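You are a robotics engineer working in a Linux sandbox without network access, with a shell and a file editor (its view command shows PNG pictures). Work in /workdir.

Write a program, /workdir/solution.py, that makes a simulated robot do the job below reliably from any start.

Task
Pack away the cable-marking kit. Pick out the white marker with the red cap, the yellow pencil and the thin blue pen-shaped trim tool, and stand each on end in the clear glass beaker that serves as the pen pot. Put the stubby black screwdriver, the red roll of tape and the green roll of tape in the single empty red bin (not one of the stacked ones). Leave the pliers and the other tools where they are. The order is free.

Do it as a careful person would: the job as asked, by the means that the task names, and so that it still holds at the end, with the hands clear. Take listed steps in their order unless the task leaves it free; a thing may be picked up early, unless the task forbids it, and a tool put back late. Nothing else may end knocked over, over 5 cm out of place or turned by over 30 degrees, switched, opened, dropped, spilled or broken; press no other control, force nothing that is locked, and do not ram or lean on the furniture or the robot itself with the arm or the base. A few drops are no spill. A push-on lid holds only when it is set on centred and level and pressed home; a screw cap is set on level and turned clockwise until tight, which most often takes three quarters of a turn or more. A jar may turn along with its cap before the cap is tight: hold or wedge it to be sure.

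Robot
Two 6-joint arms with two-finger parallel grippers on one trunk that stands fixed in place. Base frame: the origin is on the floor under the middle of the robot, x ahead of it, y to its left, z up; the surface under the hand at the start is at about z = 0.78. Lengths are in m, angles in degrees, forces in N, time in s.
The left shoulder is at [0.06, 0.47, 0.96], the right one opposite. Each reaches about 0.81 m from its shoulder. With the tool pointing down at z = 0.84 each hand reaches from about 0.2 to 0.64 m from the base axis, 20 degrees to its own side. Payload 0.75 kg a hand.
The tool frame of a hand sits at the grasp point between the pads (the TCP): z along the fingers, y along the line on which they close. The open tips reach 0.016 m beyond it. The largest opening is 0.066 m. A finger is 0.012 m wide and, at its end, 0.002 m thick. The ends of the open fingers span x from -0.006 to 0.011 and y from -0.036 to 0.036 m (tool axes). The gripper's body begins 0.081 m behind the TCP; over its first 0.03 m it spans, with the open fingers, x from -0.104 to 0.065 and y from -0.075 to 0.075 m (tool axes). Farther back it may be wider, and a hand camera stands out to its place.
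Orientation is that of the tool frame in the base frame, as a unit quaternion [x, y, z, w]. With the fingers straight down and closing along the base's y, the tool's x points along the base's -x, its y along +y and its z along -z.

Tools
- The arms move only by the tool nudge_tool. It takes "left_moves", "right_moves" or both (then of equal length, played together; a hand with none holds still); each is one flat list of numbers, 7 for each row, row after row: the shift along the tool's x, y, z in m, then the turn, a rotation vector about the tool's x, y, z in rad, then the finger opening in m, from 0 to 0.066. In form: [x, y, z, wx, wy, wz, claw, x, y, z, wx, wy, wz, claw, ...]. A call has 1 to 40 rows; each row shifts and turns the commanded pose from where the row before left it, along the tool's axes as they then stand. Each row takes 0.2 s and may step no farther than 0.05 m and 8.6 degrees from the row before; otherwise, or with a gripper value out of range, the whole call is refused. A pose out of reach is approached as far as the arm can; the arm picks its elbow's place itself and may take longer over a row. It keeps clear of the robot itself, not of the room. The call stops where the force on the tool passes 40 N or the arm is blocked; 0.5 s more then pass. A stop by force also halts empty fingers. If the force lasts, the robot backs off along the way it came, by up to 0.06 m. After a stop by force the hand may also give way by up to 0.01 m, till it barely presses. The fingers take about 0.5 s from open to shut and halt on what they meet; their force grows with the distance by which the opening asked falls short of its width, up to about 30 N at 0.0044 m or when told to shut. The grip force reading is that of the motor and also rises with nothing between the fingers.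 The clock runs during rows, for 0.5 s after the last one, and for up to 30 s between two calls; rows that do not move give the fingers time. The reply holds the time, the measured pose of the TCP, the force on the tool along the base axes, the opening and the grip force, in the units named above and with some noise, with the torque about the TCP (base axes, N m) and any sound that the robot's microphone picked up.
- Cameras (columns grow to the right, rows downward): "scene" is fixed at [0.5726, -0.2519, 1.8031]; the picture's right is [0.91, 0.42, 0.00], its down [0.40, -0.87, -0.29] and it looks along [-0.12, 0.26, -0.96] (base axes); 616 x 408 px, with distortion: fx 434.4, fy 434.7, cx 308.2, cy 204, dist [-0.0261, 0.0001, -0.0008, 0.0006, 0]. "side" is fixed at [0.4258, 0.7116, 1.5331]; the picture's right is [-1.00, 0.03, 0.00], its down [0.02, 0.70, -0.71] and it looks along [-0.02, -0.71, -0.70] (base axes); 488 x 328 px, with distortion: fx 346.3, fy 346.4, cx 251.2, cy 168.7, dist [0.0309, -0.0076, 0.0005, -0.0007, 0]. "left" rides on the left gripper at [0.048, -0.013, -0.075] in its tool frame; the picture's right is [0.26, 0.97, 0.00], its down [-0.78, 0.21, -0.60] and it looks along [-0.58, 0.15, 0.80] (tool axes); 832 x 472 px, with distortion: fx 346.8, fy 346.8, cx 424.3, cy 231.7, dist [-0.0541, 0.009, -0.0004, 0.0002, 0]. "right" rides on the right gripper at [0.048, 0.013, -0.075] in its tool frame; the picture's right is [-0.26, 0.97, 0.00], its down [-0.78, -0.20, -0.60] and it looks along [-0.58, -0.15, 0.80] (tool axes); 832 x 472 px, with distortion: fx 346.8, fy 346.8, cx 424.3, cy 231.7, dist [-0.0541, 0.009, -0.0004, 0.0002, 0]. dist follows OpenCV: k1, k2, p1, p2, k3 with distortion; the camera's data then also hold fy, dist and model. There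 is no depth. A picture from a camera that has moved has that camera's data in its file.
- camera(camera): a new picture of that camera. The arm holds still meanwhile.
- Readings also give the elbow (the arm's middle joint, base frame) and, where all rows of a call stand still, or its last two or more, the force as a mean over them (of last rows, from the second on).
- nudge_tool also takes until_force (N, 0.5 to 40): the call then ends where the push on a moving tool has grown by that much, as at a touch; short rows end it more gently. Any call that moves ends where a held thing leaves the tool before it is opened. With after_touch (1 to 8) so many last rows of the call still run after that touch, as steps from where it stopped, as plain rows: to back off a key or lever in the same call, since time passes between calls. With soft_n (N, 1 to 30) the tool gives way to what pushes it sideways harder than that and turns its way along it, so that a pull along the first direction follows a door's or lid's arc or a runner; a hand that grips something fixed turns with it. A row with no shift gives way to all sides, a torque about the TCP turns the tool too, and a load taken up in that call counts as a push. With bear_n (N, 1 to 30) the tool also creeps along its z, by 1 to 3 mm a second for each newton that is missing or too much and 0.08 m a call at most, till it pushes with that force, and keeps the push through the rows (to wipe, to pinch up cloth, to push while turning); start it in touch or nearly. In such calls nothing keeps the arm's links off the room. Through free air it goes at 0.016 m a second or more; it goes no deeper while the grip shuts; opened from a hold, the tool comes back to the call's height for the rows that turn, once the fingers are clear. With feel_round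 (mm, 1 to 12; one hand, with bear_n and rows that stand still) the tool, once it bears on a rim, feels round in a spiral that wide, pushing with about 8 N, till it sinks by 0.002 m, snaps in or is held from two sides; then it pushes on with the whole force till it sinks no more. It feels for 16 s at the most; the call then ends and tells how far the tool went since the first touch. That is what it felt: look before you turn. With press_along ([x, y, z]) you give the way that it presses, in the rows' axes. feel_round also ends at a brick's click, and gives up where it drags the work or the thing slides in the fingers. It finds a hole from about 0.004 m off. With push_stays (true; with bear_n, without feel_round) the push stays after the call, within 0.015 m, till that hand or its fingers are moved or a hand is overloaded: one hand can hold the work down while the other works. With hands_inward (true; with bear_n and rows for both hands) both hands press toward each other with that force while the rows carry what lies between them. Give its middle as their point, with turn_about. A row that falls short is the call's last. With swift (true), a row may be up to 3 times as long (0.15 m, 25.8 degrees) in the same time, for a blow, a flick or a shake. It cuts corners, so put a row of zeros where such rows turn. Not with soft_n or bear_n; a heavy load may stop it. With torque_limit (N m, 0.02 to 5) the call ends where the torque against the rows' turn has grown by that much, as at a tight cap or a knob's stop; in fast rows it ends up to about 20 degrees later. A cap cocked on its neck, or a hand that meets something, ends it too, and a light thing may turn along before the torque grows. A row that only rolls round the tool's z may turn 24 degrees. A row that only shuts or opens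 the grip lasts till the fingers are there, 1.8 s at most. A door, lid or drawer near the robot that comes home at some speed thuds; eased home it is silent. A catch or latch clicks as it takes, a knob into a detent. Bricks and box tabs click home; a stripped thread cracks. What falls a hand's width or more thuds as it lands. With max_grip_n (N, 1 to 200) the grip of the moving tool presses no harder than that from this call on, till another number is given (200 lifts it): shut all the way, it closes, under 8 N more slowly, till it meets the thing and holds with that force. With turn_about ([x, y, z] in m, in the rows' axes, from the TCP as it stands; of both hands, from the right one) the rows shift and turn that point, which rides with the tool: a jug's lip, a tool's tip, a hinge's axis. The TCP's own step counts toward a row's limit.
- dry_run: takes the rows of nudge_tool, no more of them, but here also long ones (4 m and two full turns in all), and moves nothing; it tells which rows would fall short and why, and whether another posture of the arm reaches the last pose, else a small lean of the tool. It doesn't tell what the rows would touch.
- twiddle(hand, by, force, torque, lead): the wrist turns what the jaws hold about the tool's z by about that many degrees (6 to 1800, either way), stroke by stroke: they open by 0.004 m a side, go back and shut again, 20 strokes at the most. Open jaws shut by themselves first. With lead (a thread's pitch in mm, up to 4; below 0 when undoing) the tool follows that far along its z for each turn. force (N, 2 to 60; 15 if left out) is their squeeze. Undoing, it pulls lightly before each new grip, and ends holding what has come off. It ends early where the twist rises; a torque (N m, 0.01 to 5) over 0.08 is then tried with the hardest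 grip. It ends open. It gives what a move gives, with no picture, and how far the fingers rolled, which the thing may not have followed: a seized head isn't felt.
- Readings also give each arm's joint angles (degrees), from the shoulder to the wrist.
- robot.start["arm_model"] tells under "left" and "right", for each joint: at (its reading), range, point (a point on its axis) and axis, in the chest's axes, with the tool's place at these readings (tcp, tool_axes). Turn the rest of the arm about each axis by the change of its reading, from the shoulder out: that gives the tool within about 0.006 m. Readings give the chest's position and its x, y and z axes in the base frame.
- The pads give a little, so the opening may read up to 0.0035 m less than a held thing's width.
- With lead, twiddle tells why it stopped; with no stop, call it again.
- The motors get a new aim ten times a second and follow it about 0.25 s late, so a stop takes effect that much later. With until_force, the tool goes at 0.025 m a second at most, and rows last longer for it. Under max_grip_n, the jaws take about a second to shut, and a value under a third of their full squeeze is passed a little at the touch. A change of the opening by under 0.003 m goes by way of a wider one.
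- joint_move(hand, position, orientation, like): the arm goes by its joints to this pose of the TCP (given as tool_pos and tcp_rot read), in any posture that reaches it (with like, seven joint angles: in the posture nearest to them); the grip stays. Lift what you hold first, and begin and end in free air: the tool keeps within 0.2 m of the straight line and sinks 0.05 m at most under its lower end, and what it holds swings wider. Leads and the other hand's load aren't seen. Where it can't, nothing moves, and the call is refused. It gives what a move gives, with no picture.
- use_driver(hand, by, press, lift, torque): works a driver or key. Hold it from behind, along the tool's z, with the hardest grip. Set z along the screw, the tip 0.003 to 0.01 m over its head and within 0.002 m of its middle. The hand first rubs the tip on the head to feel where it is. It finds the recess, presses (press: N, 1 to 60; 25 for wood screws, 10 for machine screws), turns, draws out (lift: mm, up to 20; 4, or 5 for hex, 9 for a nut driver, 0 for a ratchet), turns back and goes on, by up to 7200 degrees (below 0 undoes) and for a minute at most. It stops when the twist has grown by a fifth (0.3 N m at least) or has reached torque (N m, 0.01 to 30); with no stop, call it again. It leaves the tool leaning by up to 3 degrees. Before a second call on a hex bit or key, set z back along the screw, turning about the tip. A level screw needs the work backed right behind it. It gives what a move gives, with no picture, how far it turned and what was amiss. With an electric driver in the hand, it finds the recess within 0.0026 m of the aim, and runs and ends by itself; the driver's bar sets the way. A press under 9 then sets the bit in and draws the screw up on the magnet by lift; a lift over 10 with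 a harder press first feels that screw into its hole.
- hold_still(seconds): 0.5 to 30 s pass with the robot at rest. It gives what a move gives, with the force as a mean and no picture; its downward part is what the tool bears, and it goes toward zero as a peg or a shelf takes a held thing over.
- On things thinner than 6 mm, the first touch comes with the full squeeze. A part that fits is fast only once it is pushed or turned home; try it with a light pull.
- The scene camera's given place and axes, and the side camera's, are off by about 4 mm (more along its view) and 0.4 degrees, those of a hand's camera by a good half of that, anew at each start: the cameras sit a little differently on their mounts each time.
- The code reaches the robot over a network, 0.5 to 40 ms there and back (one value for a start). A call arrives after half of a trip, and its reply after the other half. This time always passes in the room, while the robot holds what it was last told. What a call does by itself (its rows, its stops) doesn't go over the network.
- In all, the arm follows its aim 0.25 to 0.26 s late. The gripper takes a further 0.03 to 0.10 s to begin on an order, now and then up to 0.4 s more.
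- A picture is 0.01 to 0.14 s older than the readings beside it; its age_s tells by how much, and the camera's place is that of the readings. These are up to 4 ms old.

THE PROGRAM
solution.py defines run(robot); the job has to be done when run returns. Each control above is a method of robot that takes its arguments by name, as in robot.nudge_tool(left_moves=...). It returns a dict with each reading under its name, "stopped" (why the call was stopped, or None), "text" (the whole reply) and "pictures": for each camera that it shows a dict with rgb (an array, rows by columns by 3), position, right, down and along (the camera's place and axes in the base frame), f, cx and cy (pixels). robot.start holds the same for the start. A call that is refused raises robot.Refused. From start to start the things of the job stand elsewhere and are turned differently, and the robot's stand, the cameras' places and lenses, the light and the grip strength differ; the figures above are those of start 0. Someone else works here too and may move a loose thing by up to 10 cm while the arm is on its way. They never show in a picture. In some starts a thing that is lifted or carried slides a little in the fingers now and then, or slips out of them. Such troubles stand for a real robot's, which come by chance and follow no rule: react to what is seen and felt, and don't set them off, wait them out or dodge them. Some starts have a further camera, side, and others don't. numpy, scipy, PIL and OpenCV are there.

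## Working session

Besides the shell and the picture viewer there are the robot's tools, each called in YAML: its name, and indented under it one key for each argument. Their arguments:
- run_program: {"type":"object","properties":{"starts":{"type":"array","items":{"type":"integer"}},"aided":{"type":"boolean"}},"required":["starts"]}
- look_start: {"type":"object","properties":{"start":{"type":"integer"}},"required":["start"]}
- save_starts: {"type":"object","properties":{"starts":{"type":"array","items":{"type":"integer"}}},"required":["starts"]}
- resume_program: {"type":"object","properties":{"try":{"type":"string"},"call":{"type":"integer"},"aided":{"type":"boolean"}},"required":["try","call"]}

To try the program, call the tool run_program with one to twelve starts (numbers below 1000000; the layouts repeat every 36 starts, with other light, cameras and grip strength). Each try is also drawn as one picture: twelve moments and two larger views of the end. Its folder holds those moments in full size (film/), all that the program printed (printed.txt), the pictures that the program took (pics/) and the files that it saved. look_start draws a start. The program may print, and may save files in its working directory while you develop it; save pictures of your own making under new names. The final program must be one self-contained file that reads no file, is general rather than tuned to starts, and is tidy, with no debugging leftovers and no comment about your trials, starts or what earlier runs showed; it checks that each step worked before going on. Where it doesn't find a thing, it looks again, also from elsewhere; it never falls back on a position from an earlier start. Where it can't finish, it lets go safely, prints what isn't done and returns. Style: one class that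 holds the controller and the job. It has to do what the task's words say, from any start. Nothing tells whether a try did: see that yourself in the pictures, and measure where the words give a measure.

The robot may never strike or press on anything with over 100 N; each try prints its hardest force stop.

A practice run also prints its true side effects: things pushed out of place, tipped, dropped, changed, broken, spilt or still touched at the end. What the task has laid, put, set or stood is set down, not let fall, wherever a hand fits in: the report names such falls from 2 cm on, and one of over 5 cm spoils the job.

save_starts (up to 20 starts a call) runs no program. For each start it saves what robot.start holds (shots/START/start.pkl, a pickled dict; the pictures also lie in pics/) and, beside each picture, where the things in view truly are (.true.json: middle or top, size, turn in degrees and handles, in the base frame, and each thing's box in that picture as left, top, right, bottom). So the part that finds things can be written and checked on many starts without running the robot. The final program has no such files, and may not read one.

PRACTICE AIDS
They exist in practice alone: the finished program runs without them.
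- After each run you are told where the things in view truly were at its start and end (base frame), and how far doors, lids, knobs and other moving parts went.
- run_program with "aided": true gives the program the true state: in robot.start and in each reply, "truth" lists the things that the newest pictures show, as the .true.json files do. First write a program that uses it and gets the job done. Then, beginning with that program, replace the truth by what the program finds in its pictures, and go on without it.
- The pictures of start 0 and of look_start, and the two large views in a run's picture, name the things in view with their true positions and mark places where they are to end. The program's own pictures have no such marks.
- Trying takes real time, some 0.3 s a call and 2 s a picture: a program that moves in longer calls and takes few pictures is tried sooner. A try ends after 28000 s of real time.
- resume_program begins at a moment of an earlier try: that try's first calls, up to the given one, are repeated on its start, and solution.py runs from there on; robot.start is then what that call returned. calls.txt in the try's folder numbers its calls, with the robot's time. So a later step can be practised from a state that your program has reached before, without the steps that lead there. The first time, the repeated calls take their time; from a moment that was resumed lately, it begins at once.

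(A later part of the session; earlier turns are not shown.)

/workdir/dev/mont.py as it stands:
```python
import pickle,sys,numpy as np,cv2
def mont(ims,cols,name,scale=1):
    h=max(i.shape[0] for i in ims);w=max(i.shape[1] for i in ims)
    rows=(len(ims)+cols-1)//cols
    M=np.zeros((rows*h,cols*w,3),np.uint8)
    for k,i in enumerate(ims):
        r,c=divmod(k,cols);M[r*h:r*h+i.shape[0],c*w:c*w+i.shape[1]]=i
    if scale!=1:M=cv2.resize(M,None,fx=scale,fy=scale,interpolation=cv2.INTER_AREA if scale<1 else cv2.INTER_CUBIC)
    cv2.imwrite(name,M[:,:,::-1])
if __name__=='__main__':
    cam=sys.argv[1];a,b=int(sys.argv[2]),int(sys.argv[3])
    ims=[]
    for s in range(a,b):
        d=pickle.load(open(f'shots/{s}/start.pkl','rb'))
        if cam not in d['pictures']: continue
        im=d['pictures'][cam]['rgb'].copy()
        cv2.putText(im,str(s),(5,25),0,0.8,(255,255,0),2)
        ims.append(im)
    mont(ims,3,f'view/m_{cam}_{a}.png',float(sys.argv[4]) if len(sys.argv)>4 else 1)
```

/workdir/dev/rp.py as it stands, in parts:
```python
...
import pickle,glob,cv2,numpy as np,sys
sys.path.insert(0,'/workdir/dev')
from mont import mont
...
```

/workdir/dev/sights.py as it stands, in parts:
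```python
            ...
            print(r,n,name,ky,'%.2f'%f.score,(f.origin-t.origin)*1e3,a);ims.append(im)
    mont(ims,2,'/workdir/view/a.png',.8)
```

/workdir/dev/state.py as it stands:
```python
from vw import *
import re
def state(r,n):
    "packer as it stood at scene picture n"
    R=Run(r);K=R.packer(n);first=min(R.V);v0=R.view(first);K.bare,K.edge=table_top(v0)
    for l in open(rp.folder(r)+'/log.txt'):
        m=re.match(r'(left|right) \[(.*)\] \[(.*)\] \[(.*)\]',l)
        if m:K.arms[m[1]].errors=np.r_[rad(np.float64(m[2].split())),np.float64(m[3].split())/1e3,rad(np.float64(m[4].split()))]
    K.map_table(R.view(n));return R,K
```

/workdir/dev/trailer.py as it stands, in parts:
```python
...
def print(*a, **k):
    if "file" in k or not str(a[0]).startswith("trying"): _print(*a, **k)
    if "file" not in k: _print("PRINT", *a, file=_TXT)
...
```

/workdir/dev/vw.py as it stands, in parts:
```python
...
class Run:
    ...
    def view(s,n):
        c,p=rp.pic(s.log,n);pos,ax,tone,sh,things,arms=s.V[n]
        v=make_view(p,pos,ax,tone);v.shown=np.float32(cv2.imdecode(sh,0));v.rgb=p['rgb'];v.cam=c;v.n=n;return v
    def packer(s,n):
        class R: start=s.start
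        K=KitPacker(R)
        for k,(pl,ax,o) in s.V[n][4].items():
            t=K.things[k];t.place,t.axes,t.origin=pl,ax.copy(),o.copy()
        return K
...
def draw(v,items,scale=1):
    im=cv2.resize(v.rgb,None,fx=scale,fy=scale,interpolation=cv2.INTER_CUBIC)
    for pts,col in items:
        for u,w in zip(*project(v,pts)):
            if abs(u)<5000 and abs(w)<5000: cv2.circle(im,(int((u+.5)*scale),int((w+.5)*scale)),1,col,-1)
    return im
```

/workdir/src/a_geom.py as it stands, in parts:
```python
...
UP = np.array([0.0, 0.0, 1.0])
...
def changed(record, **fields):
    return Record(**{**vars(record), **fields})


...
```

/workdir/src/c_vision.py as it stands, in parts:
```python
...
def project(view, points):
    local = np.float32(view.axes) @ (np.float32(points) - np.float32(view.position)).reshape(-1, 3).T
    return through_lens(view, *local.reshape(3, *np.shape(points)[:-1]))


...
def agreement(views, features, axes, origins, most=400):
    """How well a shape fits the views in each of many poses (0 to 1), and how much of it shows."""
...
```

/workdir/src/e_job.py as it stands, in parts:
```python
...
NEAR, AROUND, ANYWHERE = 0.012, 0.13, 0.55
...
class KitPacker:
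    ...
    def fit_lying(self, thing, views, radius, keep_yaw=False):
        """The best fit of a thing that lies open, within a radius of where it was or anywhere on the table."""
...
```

```bash
cd /workdir; for n in bin beaker marker pencil "trim tool" "red tape" "green tape" screwdriver; do echo -n "$n: "; for d in runs/01[6-9]* runs/022*; do grep -m1 "table $n table 1 0.55" $d/log.txt | sed 's/.* 0.55 \([0-9.]*\) sh.*/\1/'; done | sort -n | head -12 | tr '\n' ' '; echo; done; cd dev; cat > /tmp/e.py <<'E'
import sys;sys.path.insert(0,'/workdir/dev')
from state import *
from mont import mont
ims=[]
R=Run('022_start167');K=R.packer(29 if 29 in R.V else 24 if 24 in R.V else max(n for n in R.V if n<32));t=K.things['beaker']
for n in [3]+[n for n in R.V if 14<n<21]:
    v=R.view(n);f=K.fit_lying(t,[v],NEAR)
    print(n,'%.2f'%f.score,[round(float(agreement([v],[changed(p,weight=2.)],f.axes[None],f.origin[None])[0][0]),2) for p in t.shape.features])
    s=50 if n==3 else 110
    u,w=[int(a[0]) for a in project(v,t.origin[None]+.05*UP)]
    a=draw(v,[(f.origin+p.points[:,:3],(0,255,255)) for p in t.shape.features[1:2]])
    for im in(v.rgb,np.uint8(np.dstack([v.maps['line']]*3)*255),a):ims.append(cv2.resize(cv2.copyMakeBorder(im,s,s,s,s,0)[w:w+2*s,u:u+2*s],(400,400)))
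mont(ims,3,'/workdir/view/a.png',.85)
E
python3 /tmp/e.py
```

```text
bin: 0.63 0.77 0.77 0.79 0.80 0.80 0.80 0.82 0.82 0.83 0.83 0.83 
beaker: 0.66 0.76 0.78 0.78 0.78 0.78 0.80 0.80 0.80 0.80 0.80 0.81 
marker: 0.79 0.83 0.84 0.85 0.85 0.85 0.86 0.86 0.86 0.86 0.86 0.86 
pencil: 0.66 0.74 0.75 0.76 0.78 0.78 0.79 0.79 0.80 0.80 0.81 0.82 
trim tool: 0.77 0.79 0.80 0.80 0.81 0.82 0.83 0.84 0.85 0.86 0.86 0.86 
red tape: 0.83 0.88 0.88 0.88 0.88 0.89 0.89 0.90 0.90 0.90 0.91 0.91 
green tape: 0.80 0.81 0.82 0.83 0.83 0.83 0.84 0.84 0.84 0.85 0.85 0.85 
screwdriver: 0.62 0.62 0.68 0.70 0.71 0.71 0.72 0.72 0.72 0.74 0.80 0.80 
3 0.66 [0.84, 0.31, 0.96, 0.9]
16 0.30 [0.12, 0.63, 0.99, 0.98]
19 0.88 [0.97, 0.7, 0.97, 0.94]
```

View /workdir/view/a.png

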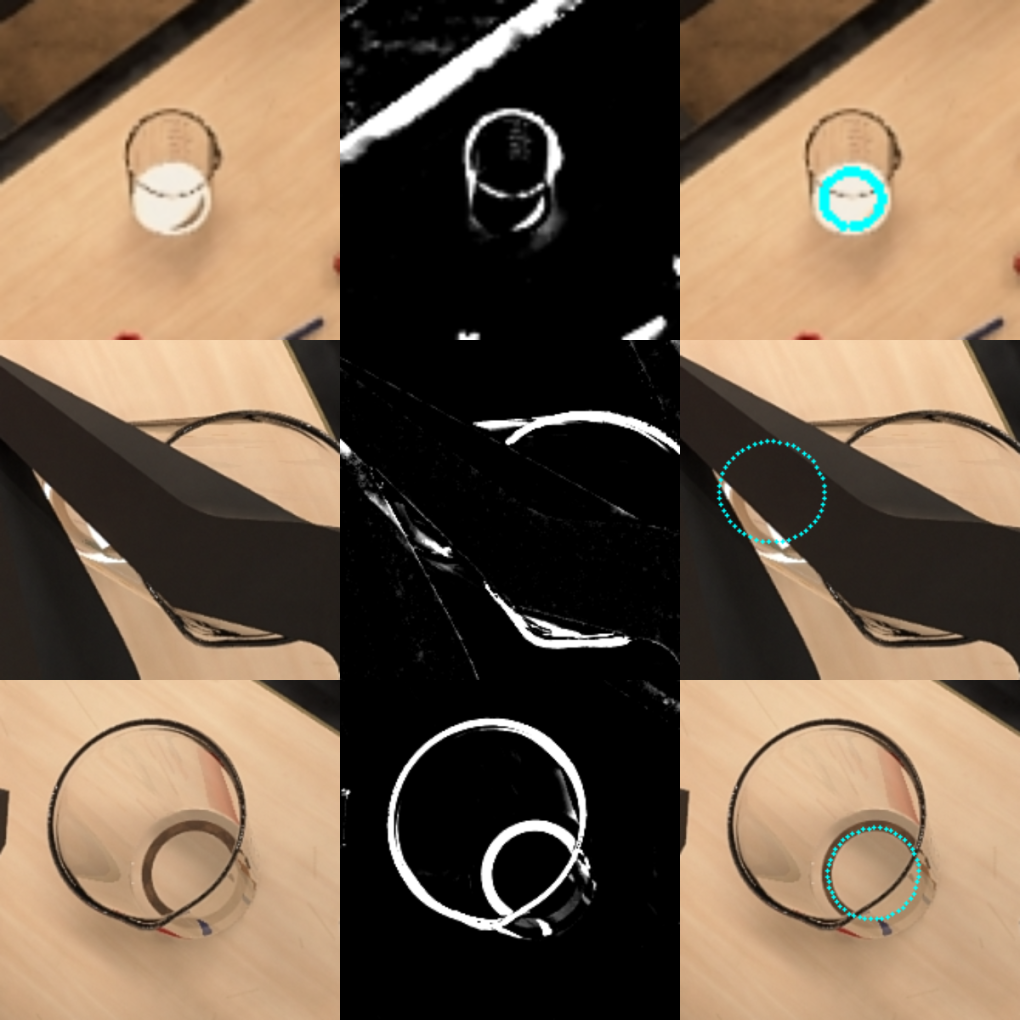

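```bash
cd /workdir; ls; wc -l src/*; cat dev/build.sh; cat src/e_job.py
```

```text
dev
pics
runs
shots
solution.py
src
start0
view
  153 src/a_geom.py
  186 src/b_things.py
  366 src/c_vision.py
  175 src/d_plan.py
  858 src/e_job.py
 1738 total
#!/bin/bash
cd /workdir
python3 - "$1" <<'PY'
import glob,sys
s="\n".join(open(f).read().rstrip("\n")+"\n" for f in sorted(glob.glob('src/*.py')))
if sys.argv[1]=='dev': s+=open('dev/trailer.py').read()
open('solution.py','w').write(s)
compile(s,'solution.py','exec');print(len(s.split('\n')),'lines')
PY

# ---------------------------------------------------------------- the job

HOMES = {"green tape": "bin", "red tape": "bin", "screwdriver": "bin",
         "trim tool": "beaker", "pencil": "beaker", "marker": "beaker"}
MIDDLE = np.array([0.5, 0.0, TABLE])
FAINT, FOUND, SURE, PLAIN = 0.42, 0.58, 0.72, 0.8
NEAR, AROUND, ANYWHERE = 0.012, 0.13, 0.55
LOOKOUTS = ([35, 2, 99, 0, 79, 0], [37, 6, 97, 0, 58, -77], [34, 12, 91, -16, 50, -119],
            [25, 10, 90, 15, 70, 60], [20, 5, 95, 0, 75, -30])
JOINT_STEPS = np.array([0.065, 0.055, 0.07, 0.12, 0.1, 0.13])
ERROR_SPREAD = np.array([0.04, 0.007, 0.007, 0.06, 0.06, 0.06, 0.01, 0.01, 0.005, 0.0025, 0.002, 0.003] + [0.004] * 3)


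class KitPacker:
    """Moves the arms, keeps track of the things and does the job."""

    def __init__(self, robot):
        self.robot, self.reading = robot, robot.start
        self.things = {name: Record(name=name, shape=shape, place="unknown", axes=np.eye(3), origin=MIDDLE,
                                    level=TABLE, relays=0, misses=0, searches=0, failed=[])
                       for name, shape in SHAPES.items()}
        self.wood_tones = dict.fromkeys(SIDES + ("scene",), np.array([0.15, 0.2, 5.3]))
        self.reference = self.edge = self.bare = self.clutter = self.plan = None
        self.arms = {side: Record(command=self.read_joints(side), direction=np.zeros(6), opening=OPEN, load=None,
                                  hold=None, errors=np.zeros(15), sightings=[], touches=[], camera=None)
                     for side in SIDES}

    # ------------------------------------------------------------ where the arms are

    def read_joints(self, side):
        return rad(np.delete(self.reading[side + "_joint angles"], 2))

    def joints(self, side):
        return self.read_joints(side) + self.arms[side].errors[:6]

    def tool(self, side, q=None):
        tcp, axes = links(side, self.joints(side) if q is None else q)[2:]
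        return tcp + self.arms[side].errors[6:9], axes

    def solve(self, side, tcp, axes, near=None):
        return joints_for(side, tcp - self.arms[side].errors[6:9], axes, near)

    def hand(self, side, q=None):
        tcp, axes = self.tool(side, q)
        return placed(hand_spheres(side, self.arms[side].opening), axes, tcp)

    def load(self, side, q=None):
        arm, (tcp, axes) = self.arms[side], self.tool(side, q)
        if arm.load is None:
            return np.zeros((0, 4))
        return placed(arm.load.shape.spheres, axes @ arm.hold.axes, tcp + axes @ arm.hold.origin)

    def limbs(self, side):
        elbow, wrist = links(side, self.joints(side))[:2]
        line = np.vstack([np.linspace(SHOULDER[side], elbow, 10), np.linspace(elbow, wrist, 10)])
        return np.c_[line, np.full(len(line), 0.045)]

    def true_camera(self, side, sighting, errors):
        """Place and axes of a hand camera, from what the motors say and the arm's errors."""
        read_tcp, read_axes = links(side, sighting.q)[2:]
        tcp, axes = links(side, sighting.q + errors[:6])[2:]
        position = tcp + errors[6:9] + axes @ ((sighting.position - read_tcp) @ read_axes + errors[9:12])
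        return position, sighting.axes @ read_axes @ (axes @ turn(errors[12:])).T

    def calibrate(self, side):
        """Fits the arm's joint offsets and its camera's mount to the matched pictures and the touches of the table."""
        arm = self.arms[side]
        sightings = arm.sightings[:3] + arm.sightings[3:][-9:]
        weights = []
        for sighting in sightings:
            slack = np.repeat([0.0005, 0.002] if sighting is sightings[-1] else [0.0012, 0.004], 3)
            spread = np.linalg.inv(sighting.match.information) + np.diag(slack ** 2)
            weights.append(np.linalg.cholesky(np.linalg.inv(spread)).T)

        def misfit(errors):
            rows = [errors / ERROR_SPREAD]
            for sighting, weight in zip(sightings, weights):
                position, axes = self.true_camera(side, sighting, errors)
                spin = axes.T @ sighting.match.axes
                shift = position + spin @ (sighting.pivot - sighting.match.position) - sighting.pivot
                rows.append(weight @ np.r_[shift, turn_of(spin)])
            for touch in arm.touches:
                tcp, axes = links(side, touch.q + errors[:6])[2:]
                rows.append([((tcp + errors[6:9] + axes @ touch.tip)[2] - TABLE) / 0.0012])
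            return np.concatenate(rows)

        arm.errors = least_squares(misfit, arm.errors, x_scale=ERROR_SPREAD, loss="soft_l1", f_scale=2.0,
                                   max_nfev=12).x

    # ------------------------------------------------------------ moving

    def rows_for(self, side, path):
        """Rows that lead the soft joints along a path, commanding ahead of their lag."""
        arm, last, rows = self.arms[side], self.read_joints(side), []
        tcp, axes = links(side, arm.command)[2:]
        arm.command = joints_for(side, tcp, axes, last)
        for q in path:
            q = q - arm.errors[:6]
            arm.direction = np.clip(arm.direction + (q - last) / rad(0.06), -1, 1)
            command, last = q - joint_lag(side, q, arm.direction), q
            end, end_axes = links(side, command)[2:]
            parts = int(max(np.linalg.norm(end - tcp) / 0.046, angle_between(axes, end_axes) / 0.14)) + 1
            for step in np.linspace(arm.command, command, parts + 1)[1:]:
                end, end_axes = links(side, step)[2:]
                rows.append([*((end - tcp) @ axes), *turn_of(axes.T @ end_axes), arm.opening])
                tcp, axes = end, end_axes
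            arm.command = command
        return rows

    def play(self, rows):
        """Sends rows to one or both arms."""
        count = max(map(len, rows.values()))
        for side in rows:
            rows[side] += [[0] * 6 + [self.arms[side].opening]] * (count - len(rows[side]))
        for first in range(0, count, 40):
            moves = {side + "_moves": np.ravel(rows[side][first:first + 40]).tolist() for side in rows}
            try:
                self.reading = self.robot.nudge_tool(**moves)
            except self.robot.Refused as refusal:
                raise Trouble(str(refusal)) from refusal
            if self.reading["stopped"] or "out of reach" in self.reading["text"]:
                raise Trouble(self.reading["stopped"] or "the arm fell short")

    def follow(self, paths):
        """Leads arms along joint paths and checks that they arrive."""
        self.play({side: self.rows_for(side, path) for side, path in paths.items()})
        for side, path in paths.items():
            goal, goal_axes = self.tool(side, path[-1])
            if np.linalg.norm(self.tool(side)[0] - goal) > 0.006:
                self.reading = self.robot.hold_still(seconds=0.6)
            tcp, axes = self.tool(side)
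            if np.linalg.norm(tcp - goal) > 0.022 or angle_between(axes, goal_axes) > rad(5):
                raise Trouble(f"the {side} hand was held up")

    def sweep(self, waypoints):
        """Joint path through waypoints that slows down at each."""
        return [start + share * (end - start) for start, end in zip(waypoints, waypoints[1:])
                for share in eased(np.linalg.norm((end - start) / JOINT_STEPS, 4))]

    def glide(self, side, tcp, axes, step=0.02):
        """Moves the tool in a straight line; gives how far from the end it came to rest."""
        q, (start, start_axes), path = self.joints(side), self.tool(side), []
        spin = turn_of(axes @ start_axes.T)
        for share in eased(max(np.linalg.norm(tcp - start) / step, np.linalg.norm(spin) / 0.08)):
            q = self.solve(side, start + share * (tcp - start), turn(share * spin) @ start_axes, q)
            if q is None or q[2] < rad(28):
                raise Trouble("the straight way is out of reach")
            path.append(q)
        self.follow({side: path})
        return np.linalg.norm(self.tool(side)[0] - tcp)

    def route(self, side, goal):
        """Joint path to a posture, lifted at the shoulder as far as it takes to clear everything."""
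        start, obstacles = self.joints(side), self.obstacles()
        choices = []
        for lifts in sorted(product((0, 6, 13, 22), repeat=2), key=sum):
            vias = [q - rad([0, lift, 0, 0, 0, 0]) for q, lift in zip((start, goal), lifts) if lift]
            path = self.sweep([start, *vias, goal])
            gaps = []
            for q in [start, *path]:
                spheres = np.vstack([self.hand(side, q), self.load(side, q)])
                gaps.append(min(clearance(obstacles, spheres), (spheres[:, 2] - spheres[:, 3]).min() - TABLE))
            if min(gaps) >= min(gaps[0], gaps[-1], 0.028) - 0.001:
                return path
            choices.append((min(gaps), path))
        return max(choices, key=lambda choice: choice[0])[1]

    def travel(self, side, tcp, axes):
        goal = self.solve(side, tcp, axes)
        if goal is None:
            raise Trouble("the place is out of reach")
        self.follow({side: self.route(side, goal)})

    def relax(self, side):
        """Takes the push out of the command, so that the hand only rests on what it may touch."""
        self.arms[side].direction = np.zeros(6)
        self.follow({side: [self.joints(side)]})

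    def grip(self, side, opening):
        self.arms[side].opening = opening
        self.play({side: [[0] * 6 + [opening]] * 2})
        return self.reading[side + "_gripper_width"]

    def parking(self, side):
        return joints_for(side, np.array([0.22, -0.45 * MIRROR[side], 1.05]), pointing(0.0))

    def park(self, sides=SIDES):
        """Takes the hands out of the scene camera's way."""
        goals = {side: self.parking(side) + self.arms[side].errors[:6] for side in sides}
        paths = {side: self.route(side, goal) for side, goal in goals.items()
                 if abs(goal - self.joints(side)).max() > rad(6)}
        if paths:
            self.follow(paths)

    def anchor(self, side, q):
        """Goes to motor angles by an absolute move, after which the commanded pose is known exactly."""
        tcp, axes = links(side, q)[2:]
        for _ in range(3):
            with suppress(self.robot.Refused):
                self.reading = self.robot.joint_move(hand=side, position=tcp.tolist(),
                                                     orientation=Rotation.from_matrix(axes).as_quat().tolist(),
                                                     like=np.insert(np.degrees(q), 2, 0).tolist())
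                if not self.reading["stopped"]:
                    self.arms[side].command = q
                    return
        self.arms[side].command = self.read_joints(side)

    # ------------------------------------------------------------ looking

    def look(self, camera):
        """Takes a picture; that of a hand is matched to the table and refines the arm's calibration."""
        picture = self.robot.camera(camera=camera)["pictures"][camera]
        position, axes = np.array(picture["position"]), np.array([picture["right"], picture["down"], picture["along"]])
        if camera in SIDES:
            arm = self.arms[camera]
            sighting = Record(q=self.read_joints(camera), position=position, axes=axes, pivot=self.tool(camera)[0])
            read_tcp, read_axes = links(camera, sighting.q)[2:]
            arm.camera = (position - read_tcp) @ read_axes
            position, axes = self.true_camera(camera, sighting, arm.errors)
        view = make_view(picture, position, axes, self.wood_tones[camera])
        self.wood_tones[camera] = view.wood_tone
        if camera in SIDES:
            for search in (False, True)[not arm.sightings:1 + (len(arm.sightings) < 3)]:
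                sighting.match = match_grain(view, self.reference, sighting.pivot, search)
                if sighting.match:
                    arm.sightings.append(sighting)
                    self.calibrate(camera)
                    view.position, view.axes = self.true_camera(camera, sighting, arm.errors)
                    break
        for side in SIDES:
            slack = [0, 0, 0, 0.005 if side == camera else 0.015 if self.arms[side].sightings else 0.04]
            hide(view, self.hand(side) + slack)
            if side != camera:
                hide(view, self.limbs(side) + slack)
        if self.edge is not None:
            hide(view, edging(self.edge))
        return view

    def beside_vessels(self, views, thing):
        """The views with the bin and the pens in the beaker hidden in them, but for one thing."""
        box, hidden = self.things["bin"], []
        pens = [self.body(pen) for pen in self.inside("beaker") if thing.name not in (pen.name, "beaker")]
        for view in views:
            cover = np.zeros(view.shown.shape, bool)
            if box.place == "table" and thing.name != "bin":
                corners = self.body(box)[::5]
                red = cv2.dilate(np.uint8(silhouette(view, corners, 6) & (view.maps["red"] > 0.3)), disc(3))
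                cover = (red | cv2.erode(np.uint8(silhouette(view, corners, 0)), disc(5))) > 0
            hidden.append(without(changed(view, shown=view.shown * ~cover), pens))
        return hidden

    def fit_lying(self, thing, views, radius, keep_yaw=False):
        """The best fit of a thing that lies open, within a radius of where it was or anywhere on the table."""
        shape, pot = thing.shape, self.things["beaker"]
        level = thing.level if radius == NEAR else TABLE
        features = [part for part in shape.features if not (keep_yaw and part.hint)]
        fit = find_lying(self.beside_vessels(views, thing), shape, features, level + shape.rest,
                         MIDDLE if radius == ANYWHERE else thing.origin, radius,
                         bearing(thing.axes[:, 0]) if keep_yaw else None)
        if radius > NEAR:
            fit.score *= 0.7 + 0.3 * fit.shown ** 2
        if shape.kind == "pen" and pot.place == "table":
            gap = np.linalg.norm(placed(shape.points, fit.axes, fit.origin) - pot.origin, axis=1).min()
            fit.score *= 0.5 if gap < 0.024 else 1.0
        return changed(fit, place="table")

    def fit_at_home(self, thing, views):
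        """The best fit of a thing at its vessel; a pen across the beaker's rim counts as lying open."""
        shape, home = thing.shape, self.things[HOMES[thing.name]]
        if home.name == "bin":
            return changed(find_binned(views, shape, home), place="bin")
< truncated lines 297-587 >
...ing)
            if drag.cost < min(direct.cost, relay.cost):
                return drag
        if relay.cost + detour < direct.cost:
            release, hold = relay.release, relay.grasp.hold
            waiting = changed(thing, axes=rot(2, bearing(release.axes @ hold.axes[:, 0])),
                              origin=np.r_[release.params[:2], TABLE + thing.shape.rest])
            onward = self.plan_move(waiting, home)
            if relay.cost + onward.cost + detour < direct.cost:
                relay.cost = max(relay.cost, onward.cost)
                return relay
        return direct

    def next_plan(self):
        """The first move in the usual order that goes well, else the best; the screwdriver waits for the tapes."""
        plans = []
        for name in sorted(HOMES, key=lambda name: self.things[name].misses // 3):
            thing = self.things[name]
            if name == "screwdriver" and any(plan.thing.shape.kind == "tape" for plan in plans):
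                continue
            if thing.place == self.things[HOMES[name]].place == "table" and thing.misses < 8:
                plan = self.plan_thing(thing)
                if plan.cost < POOR:
                    return plan
                plans += [plan] * int(plan.cost < HOPELESS)
        return min(plans, key=lambda plan: plan.cost, default=None)

    # ------------------------------------------------------------ steps

    def sight(self, side, thing, grasp, close):
        """Looks at a thing from the approaching hand and fits the grasp to what it sees."""
        keep_yaw, option = close or thing.shape.kind != "pen", grasp.option
        fit = self.fit_lying(thing, [self.look(side)], NEAR, keep_yaw)
        if thing.shape.kind == "pen" and fit.axes[:, 0] @ thing.axes[:, 0] < 0:
            other_end = thing.shape.grips[option.grip == thing.shape.grips[0]]
            option = changed(option, yaw=option.yaw + np.pi, grip=other_end)
        if self.note(thing, fit, FOUND):
            fitted = grasp_pose(thing, option)
            if (np.linalg.norm(fitted.tcp - grasp.tcp) < (0.008 if close else 0.022)
                    and angle_between(fitted.axes, grasp.axes) < rad(25)):
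                return fitted
        raise Trouble(f"the {thing.name} is not where it was")

    def check_grip(self, side, thing, hold):
        if not -0.0045 < self.reading[side + "_gripper_width"] - hold.width < 0.009:
            raise Trouble(f"the {thing.name} is not between the fingers")

    def feel_table(self, side, grasp):
        """Lowers the fingertips in small steps until they rest on the table; gives that touch, if there is one."""
        before = np.inf
        for depth in (0.0, 0.0025, 0.005, 0.0075, 0.01):
            if depth:
                self.glide(side, grasp.tcp - depth * UP, grasp.axes)
            height = self.tool(side)[0][2] - grasp.tcp[2]
            if height + depth > (0.0025 if before - height < 0.001 else 0.0045):
                self.relax(side)
                return Record(q=self.read_joints(side), tip=grasp.tip)
            before = height
        return None

    def way_up(self, side, grasp):
        """Shifts that lift a grasped thing; near the table's front edge they draw it inward while it is low."""
        load, obstacles, rise = self.load(side), self.obstacles(), grasp.rise
        spheres = np.vstack([self.hand(side), load])
        lack = 0.08 - max(0.0, (load[:, 0] - np.interp(load[:, 1], GRID[0, :, 1], self.edge)).min())
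        wanted = min(0.012, clearance(obstacles, spheres, [0 * UP, rise]))
        for length, swing in product((lack, 0.6 * lack), rad([0, -35, 35])):
            way = [0.015 * UP, length * heading(swing) + 0.035 * UP, length * heading(swing) + rise]
            passed = np.vstack([np.linspace(way[0], way[1], 8), np.linspace(way[1], way[2], 4)])
            if (length > 0.015 and clearance(obstacles, spheres, passed) >= wanted
                    and self.strain(side, grasp.tcp + way, grasp.axes) < POOR):
                return way
        return [rise]

    def pick(self, plan):
        """Comes down on a thing in two stages, looking at each, then grasps and lifts it."""
        side, thing, grasp = plan.side, plan.thing, plan.grasp
        arm = self.arms[side]
        arm.opening = OPEN
        self.travel(side, grasp.tcp + grasp.hover, grasp.axes)
        grasp = self.sight(side, thing, grasp, close=False)
        arm.opening = grasp.opening
        self.glide(side, grasp.tcp + grasp.entry, grasp.axes)
        grasp = self.sight(side, thing, grasp, close=True)
        if self.glide(side, grasp.tcp, grasp.axes, 0.008) > 0.009:
            raise Trouble(f"the fingers met something at the {thing.name}")
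        flat = thing.level + grasp.option.grip.tip_height < TABLE + 0.001
        touch = self.feel_table(side, grasp) if flat else None
        self.grip(side, 0.0)
        self.check_grip(side, thing, grasp.hold)
        if touch:
            arm.touches.append(touch)
            self.calibrate(side)
        tcp, axes = self.tool(side)
        grasp.hold.origin += (grasp.tcp - tcp) @ axes * [1, 0, 1]
        arm.load, arm.hold, thing.place = thing, grasp.hold, "hand"
        for shift in self.way_up(side, grasp):
            self.glide(side, grasp.tcp + shift, grasp.axes, 0.015)
            self.check_grip(side, thing, arm.hold)

    def drag(self, plan):
        """Hooks the shut fingertips over a tape's wall and draws it along the table."""
        side, tape, hook = plan.side, plan.thing, plan.hook
        self.arms[side].opening, before = 0.0, tape.origin
        self.travel(side, hook.tcp + hook.hover, hook.axes)
        self.check_place(tape, [self.look(side), self.look("scene")], 0.012)
        start = hook.tcp + tape.origin - before
        tape.relays += 1
        for shift in (0.015 * UP, -0.003 * UP, hook.pull - 0.003 * UP):
            self.glide(side, start + shift, hook.axes, 0.008)
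        self.glide(side, start + 0.9 * hook.pull + 0.07 * UP, hook.axes, 0.015)
        tape.origin = tape.origin + hook.pull

    def check_hold(self, side, views, least):
        """Sees how the thing now sits between the fingers."""
        arm = self.arms[side]
        fit = find_held(views, arm.load.shape, *self.tool(side), arm.hold)
        if fit.score > least:
            arm.hold.axes, arm.hold.origin = fit.axes, fit.origin
        return fit.score > least

    def check_place(self, thing, views, slack):
        before = thing.origin
        if not self.relocate(thing, views) or np.linalg.norm(thing.origin - before) > slack:
            raise Trouble(f"the {thing.name} is not where it was")

    def inspect(self, side, goal):
        """Looks at the vessel under a held thing; a pen is also seen from the other hand."""
        vessel, other = self.things[goal], SIDES[side == "left"]
        if goal == "beaker":
            closing = self.tool(side)[1][:, 1]
            views = self.aim(other, vessel.origin + 0.11 * UP, 0.3, rad(42), closing) + [self.look("scene")]
            if not self.check_hold(side, views, SURE):
                views += self.aim(other, vessel.origin + 0.13 * UP, 0.24, rad(25), closing)
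                if not self.check_hold(side, views, FOUND):
                    raise Trouble(f"the {self.arms[side].load.name} cannot be seen in the hand")
        else:
            views = [self.look(side), self.look("scene")]
        self.check_place(vessel, views, 0.025)

    def check_entry(self, side):
        """Sees that the pen's foot has gone in through the rim."""
        arm, pot, (tcp, axes) = self.arms[side], self.things["beaker"], self.tool(side)
        views = [self.look(SIDES[side == "left"]), self.look("scene")]
        self.check_place(pot, views, 0.01)
        fit, expected = find_held(views, arm.load.shape, tcp, axes, arm.hold), self.load(side)[:, :3]
        seen = placed(arm.load.shape.spheres[:, :3], axes @ fit.axes, tcp + axes @ fit.origin)
        foot = expected[:, 2].argmin()
        if (fit.score < FAINT or np.linalg.norm(seen[foot] - expected[foot]) > 0.018
                or np.hypot(*(seen[foot] - pot.origin)[:2]) > 0.028):
            raise Trouble(f"the {arm.load.name} has not gone in as planned")

    def set_down(self, side, release, checked):
        """Lowers the held thing from over its place, lets go of it and rises again."""
        arm = self.arms[side]
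        thing = arm.load
        self.travel(side, release.tcp + 0.93 * release.rise, release.axes)
        if checked and release.goal == "beaker":
            self.glide(side, release.tcp + 0.5 * release.rise, release.axes, 0.012)
            self.check_entry(side)
        if self.glide(side, release.tcp + 0.22 * release.rise, release.axes, 0.015) > 0.008 and checked:
            raise Trouble(f"the {thing.name} met something on the way down")
        self.glide(side, release.tcp, release.axes, 0.008)
        self.check_grip(side, thing, arm.hold)
        tcp, axes = self.tool(side)
        thing.axes, thing.origin = axes @ arm.hold.axes, tcp + axes @ arm.hold.origin
        thing.place, thing.level, arm.load = release.goal, TABLE, None
        self.grip(side, release.opening)
        self.glide(side, release.tcp + release.rise[2] * UP, release.axes, 0.015)

    def lay_aside(self, side, earlier=None):
        """Lays the held thing on the bare table."""
        arm = self.arms[side]
        release = self.plan_release(side, arm.load, arm.hold, "table", self.obstacles(), earlier)
        arm.load.relays += 1
        self.travel(side, release.tcp + release.rise, release.axes)
        self.set_down(side, release, checked=False)

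    def put(self, side, planned):
        """Brings the held thing into its vessel, or onto the table if that will not go."""
        arm, goal = self.arms[side], planned.goal
        thing = arm.load
        if goal == "table" or thing.misses >= 7:
            return self.lay_aside(side, planned if goal == "table" else None)
        release = self.plan_release(side, thing, arm.hold, goal, self.obstacles(), planned)
        for _ in range(2):
            if release.cost > HOPELESS:
                break
            self.travel(side, release.tcp + release.rise, release.axes)
            self.inspect(side, goal)
            planned, release = release, self.plan_release(side, thing, arm.hold, goal, self.obstacles(), release)
            if np.linalg.norm(release.tcp - planned.tcp) < 0.04 and angle_between(release.axes, planned.axes) < 0.3:
                break
        if release.cost > HOPELESS:
            return self.lay_aside(side)
        self.set_down(side, release, checked=thing.misses < 5)
        return self.confirm(side, thing)

    def confirm(self, side, thing):
        """Sees whether a thing that has been let go is in its vessel, and how the things lie there."""
        vessel = self.things[thing.place]
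        if vessel.name == "bin":
            self.grip(side, OPEN)
            views = [self.look(side)]
            self.park([side])
        else:
            self.park([side])
            views = [self.look(SIDES[side == "left"])]
        views.append(self.look("scene"))
        self.relocate(vessel, views)
        if not self.note(thing, self.fit_lying(thing, views, AROUND), SURE):
            fit = self.fit_at_home(thing, views)
            if not self.note(thing, fit, FOUND) and fit.score < FAINT:
                thing.place = "unknown"
        for pen in self.inside("beaker") * (vessel.name == "beaker"):
            if pen is not thing:
                self.note(pen, self.fit_at_home(pen, views), FOUND)

    def way_out(self, side, height):
        """Shift that raises the tool by a height and draws it in as far as it takes to keep the elbow bent."""
        tcp, axes = self.tool(side)
        for pull in np.arange(0.0, 0.06, 0.004):
            shift = height * UP - pull * heading(bearing(tcp - SHOULDER[side]))
            q = self.solve(side, tcp + shift, axes)
            if q is not None and q[2] > rad(44):
                break
        return shift

    def back_off(self):
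        """After trouble: forgets what has been lost, lets go of a bad grip, rises and takes up the arms afresh."""
        for side, arm in self.arms.items():
            self.reading = self.robot.hold_still(seconds=0.5)
            width = self.reading[side + "_gripper_width"]
            tcp, axes = self.tool(side)
            if arm.load and width < arm.hold.width - 0.0045:
                arm.load.place, arm.load.origin, arm.load = "unknown", np.r_[tcp[:2], TABLE], None
            if arm.load is None and arm.opening < OPEN:
                arm.opening = round(min(OPEN, width + 0.012), 3)
            dangle = np.linalg.norm(self.load(side)[:, :3] - tcp, axis=1).max(initial=0.0)
            height = min(self.hand(side)[:, 2].min(), tcp[2] - dangle) - TABLE
            step = self.way_out(side, np.clip(0.15 - height, 0.0, 0.12)) @ axes / 6
            with suppress(Trouble):
                if step.any():
                    self.play({side: [[0] * 6 + [arm.opening]] * 2 + [[*step, 0, 0, 0, arm.opening]] * 6})
            q = self.read_joints(side)
            self.anchor(side, q - joint_lag(side, q, 0.0) - rad([0, 1.5, 0, 0, 0, 0]))

    def step(self, plan):
        """Does one move, or finishes that of a thing still held; gives False when nothing is left to try."""
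        self.take_stock()
        if not any(arm.load for arm in self.arms.values()):
            plan = self.plan = self.next_plan()
            if plan is None:
                return False
            if plan.grasp is None:
                self.drag(plan)
                return True
            self.pick(plan)
        self.put(plan.side, plan.release)
        return True

    def stand_down(self):
        """Lays down whatever is still held and takes the hands clear."""
        for _ in range(3 * (self.clutter is not None)):
            try:
                for side in SIDES:
                    if self.arms[side].load:
                        self.lay_aside(side)
                self.park()
                return
            except Trouble:
                self.back_off()

    def work(self):
        for _ in range(30):
            try:
                if self.clutter is None:
                    self.survey()
                if not self.step(self.plan):
                    break
            except Trouble as trouble:
                print("trying again:", trouble)
                if self.plan:
                    self.plan.thing.misses += 1
                if self.plan and self.plan.grasp:
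                    option = self.plan.grasp.option
                    self.plan.thing.failed.append((self.plan.side, option.grip, option.yaw))
                self.back_off()
        self.stand_down()
        for name, home in HOMES.items():
            if self.things[name].place != home:
                print(f"not done: the {name} is not in the {home}")


def run(robot):
    KitPacker(robot).work()
```

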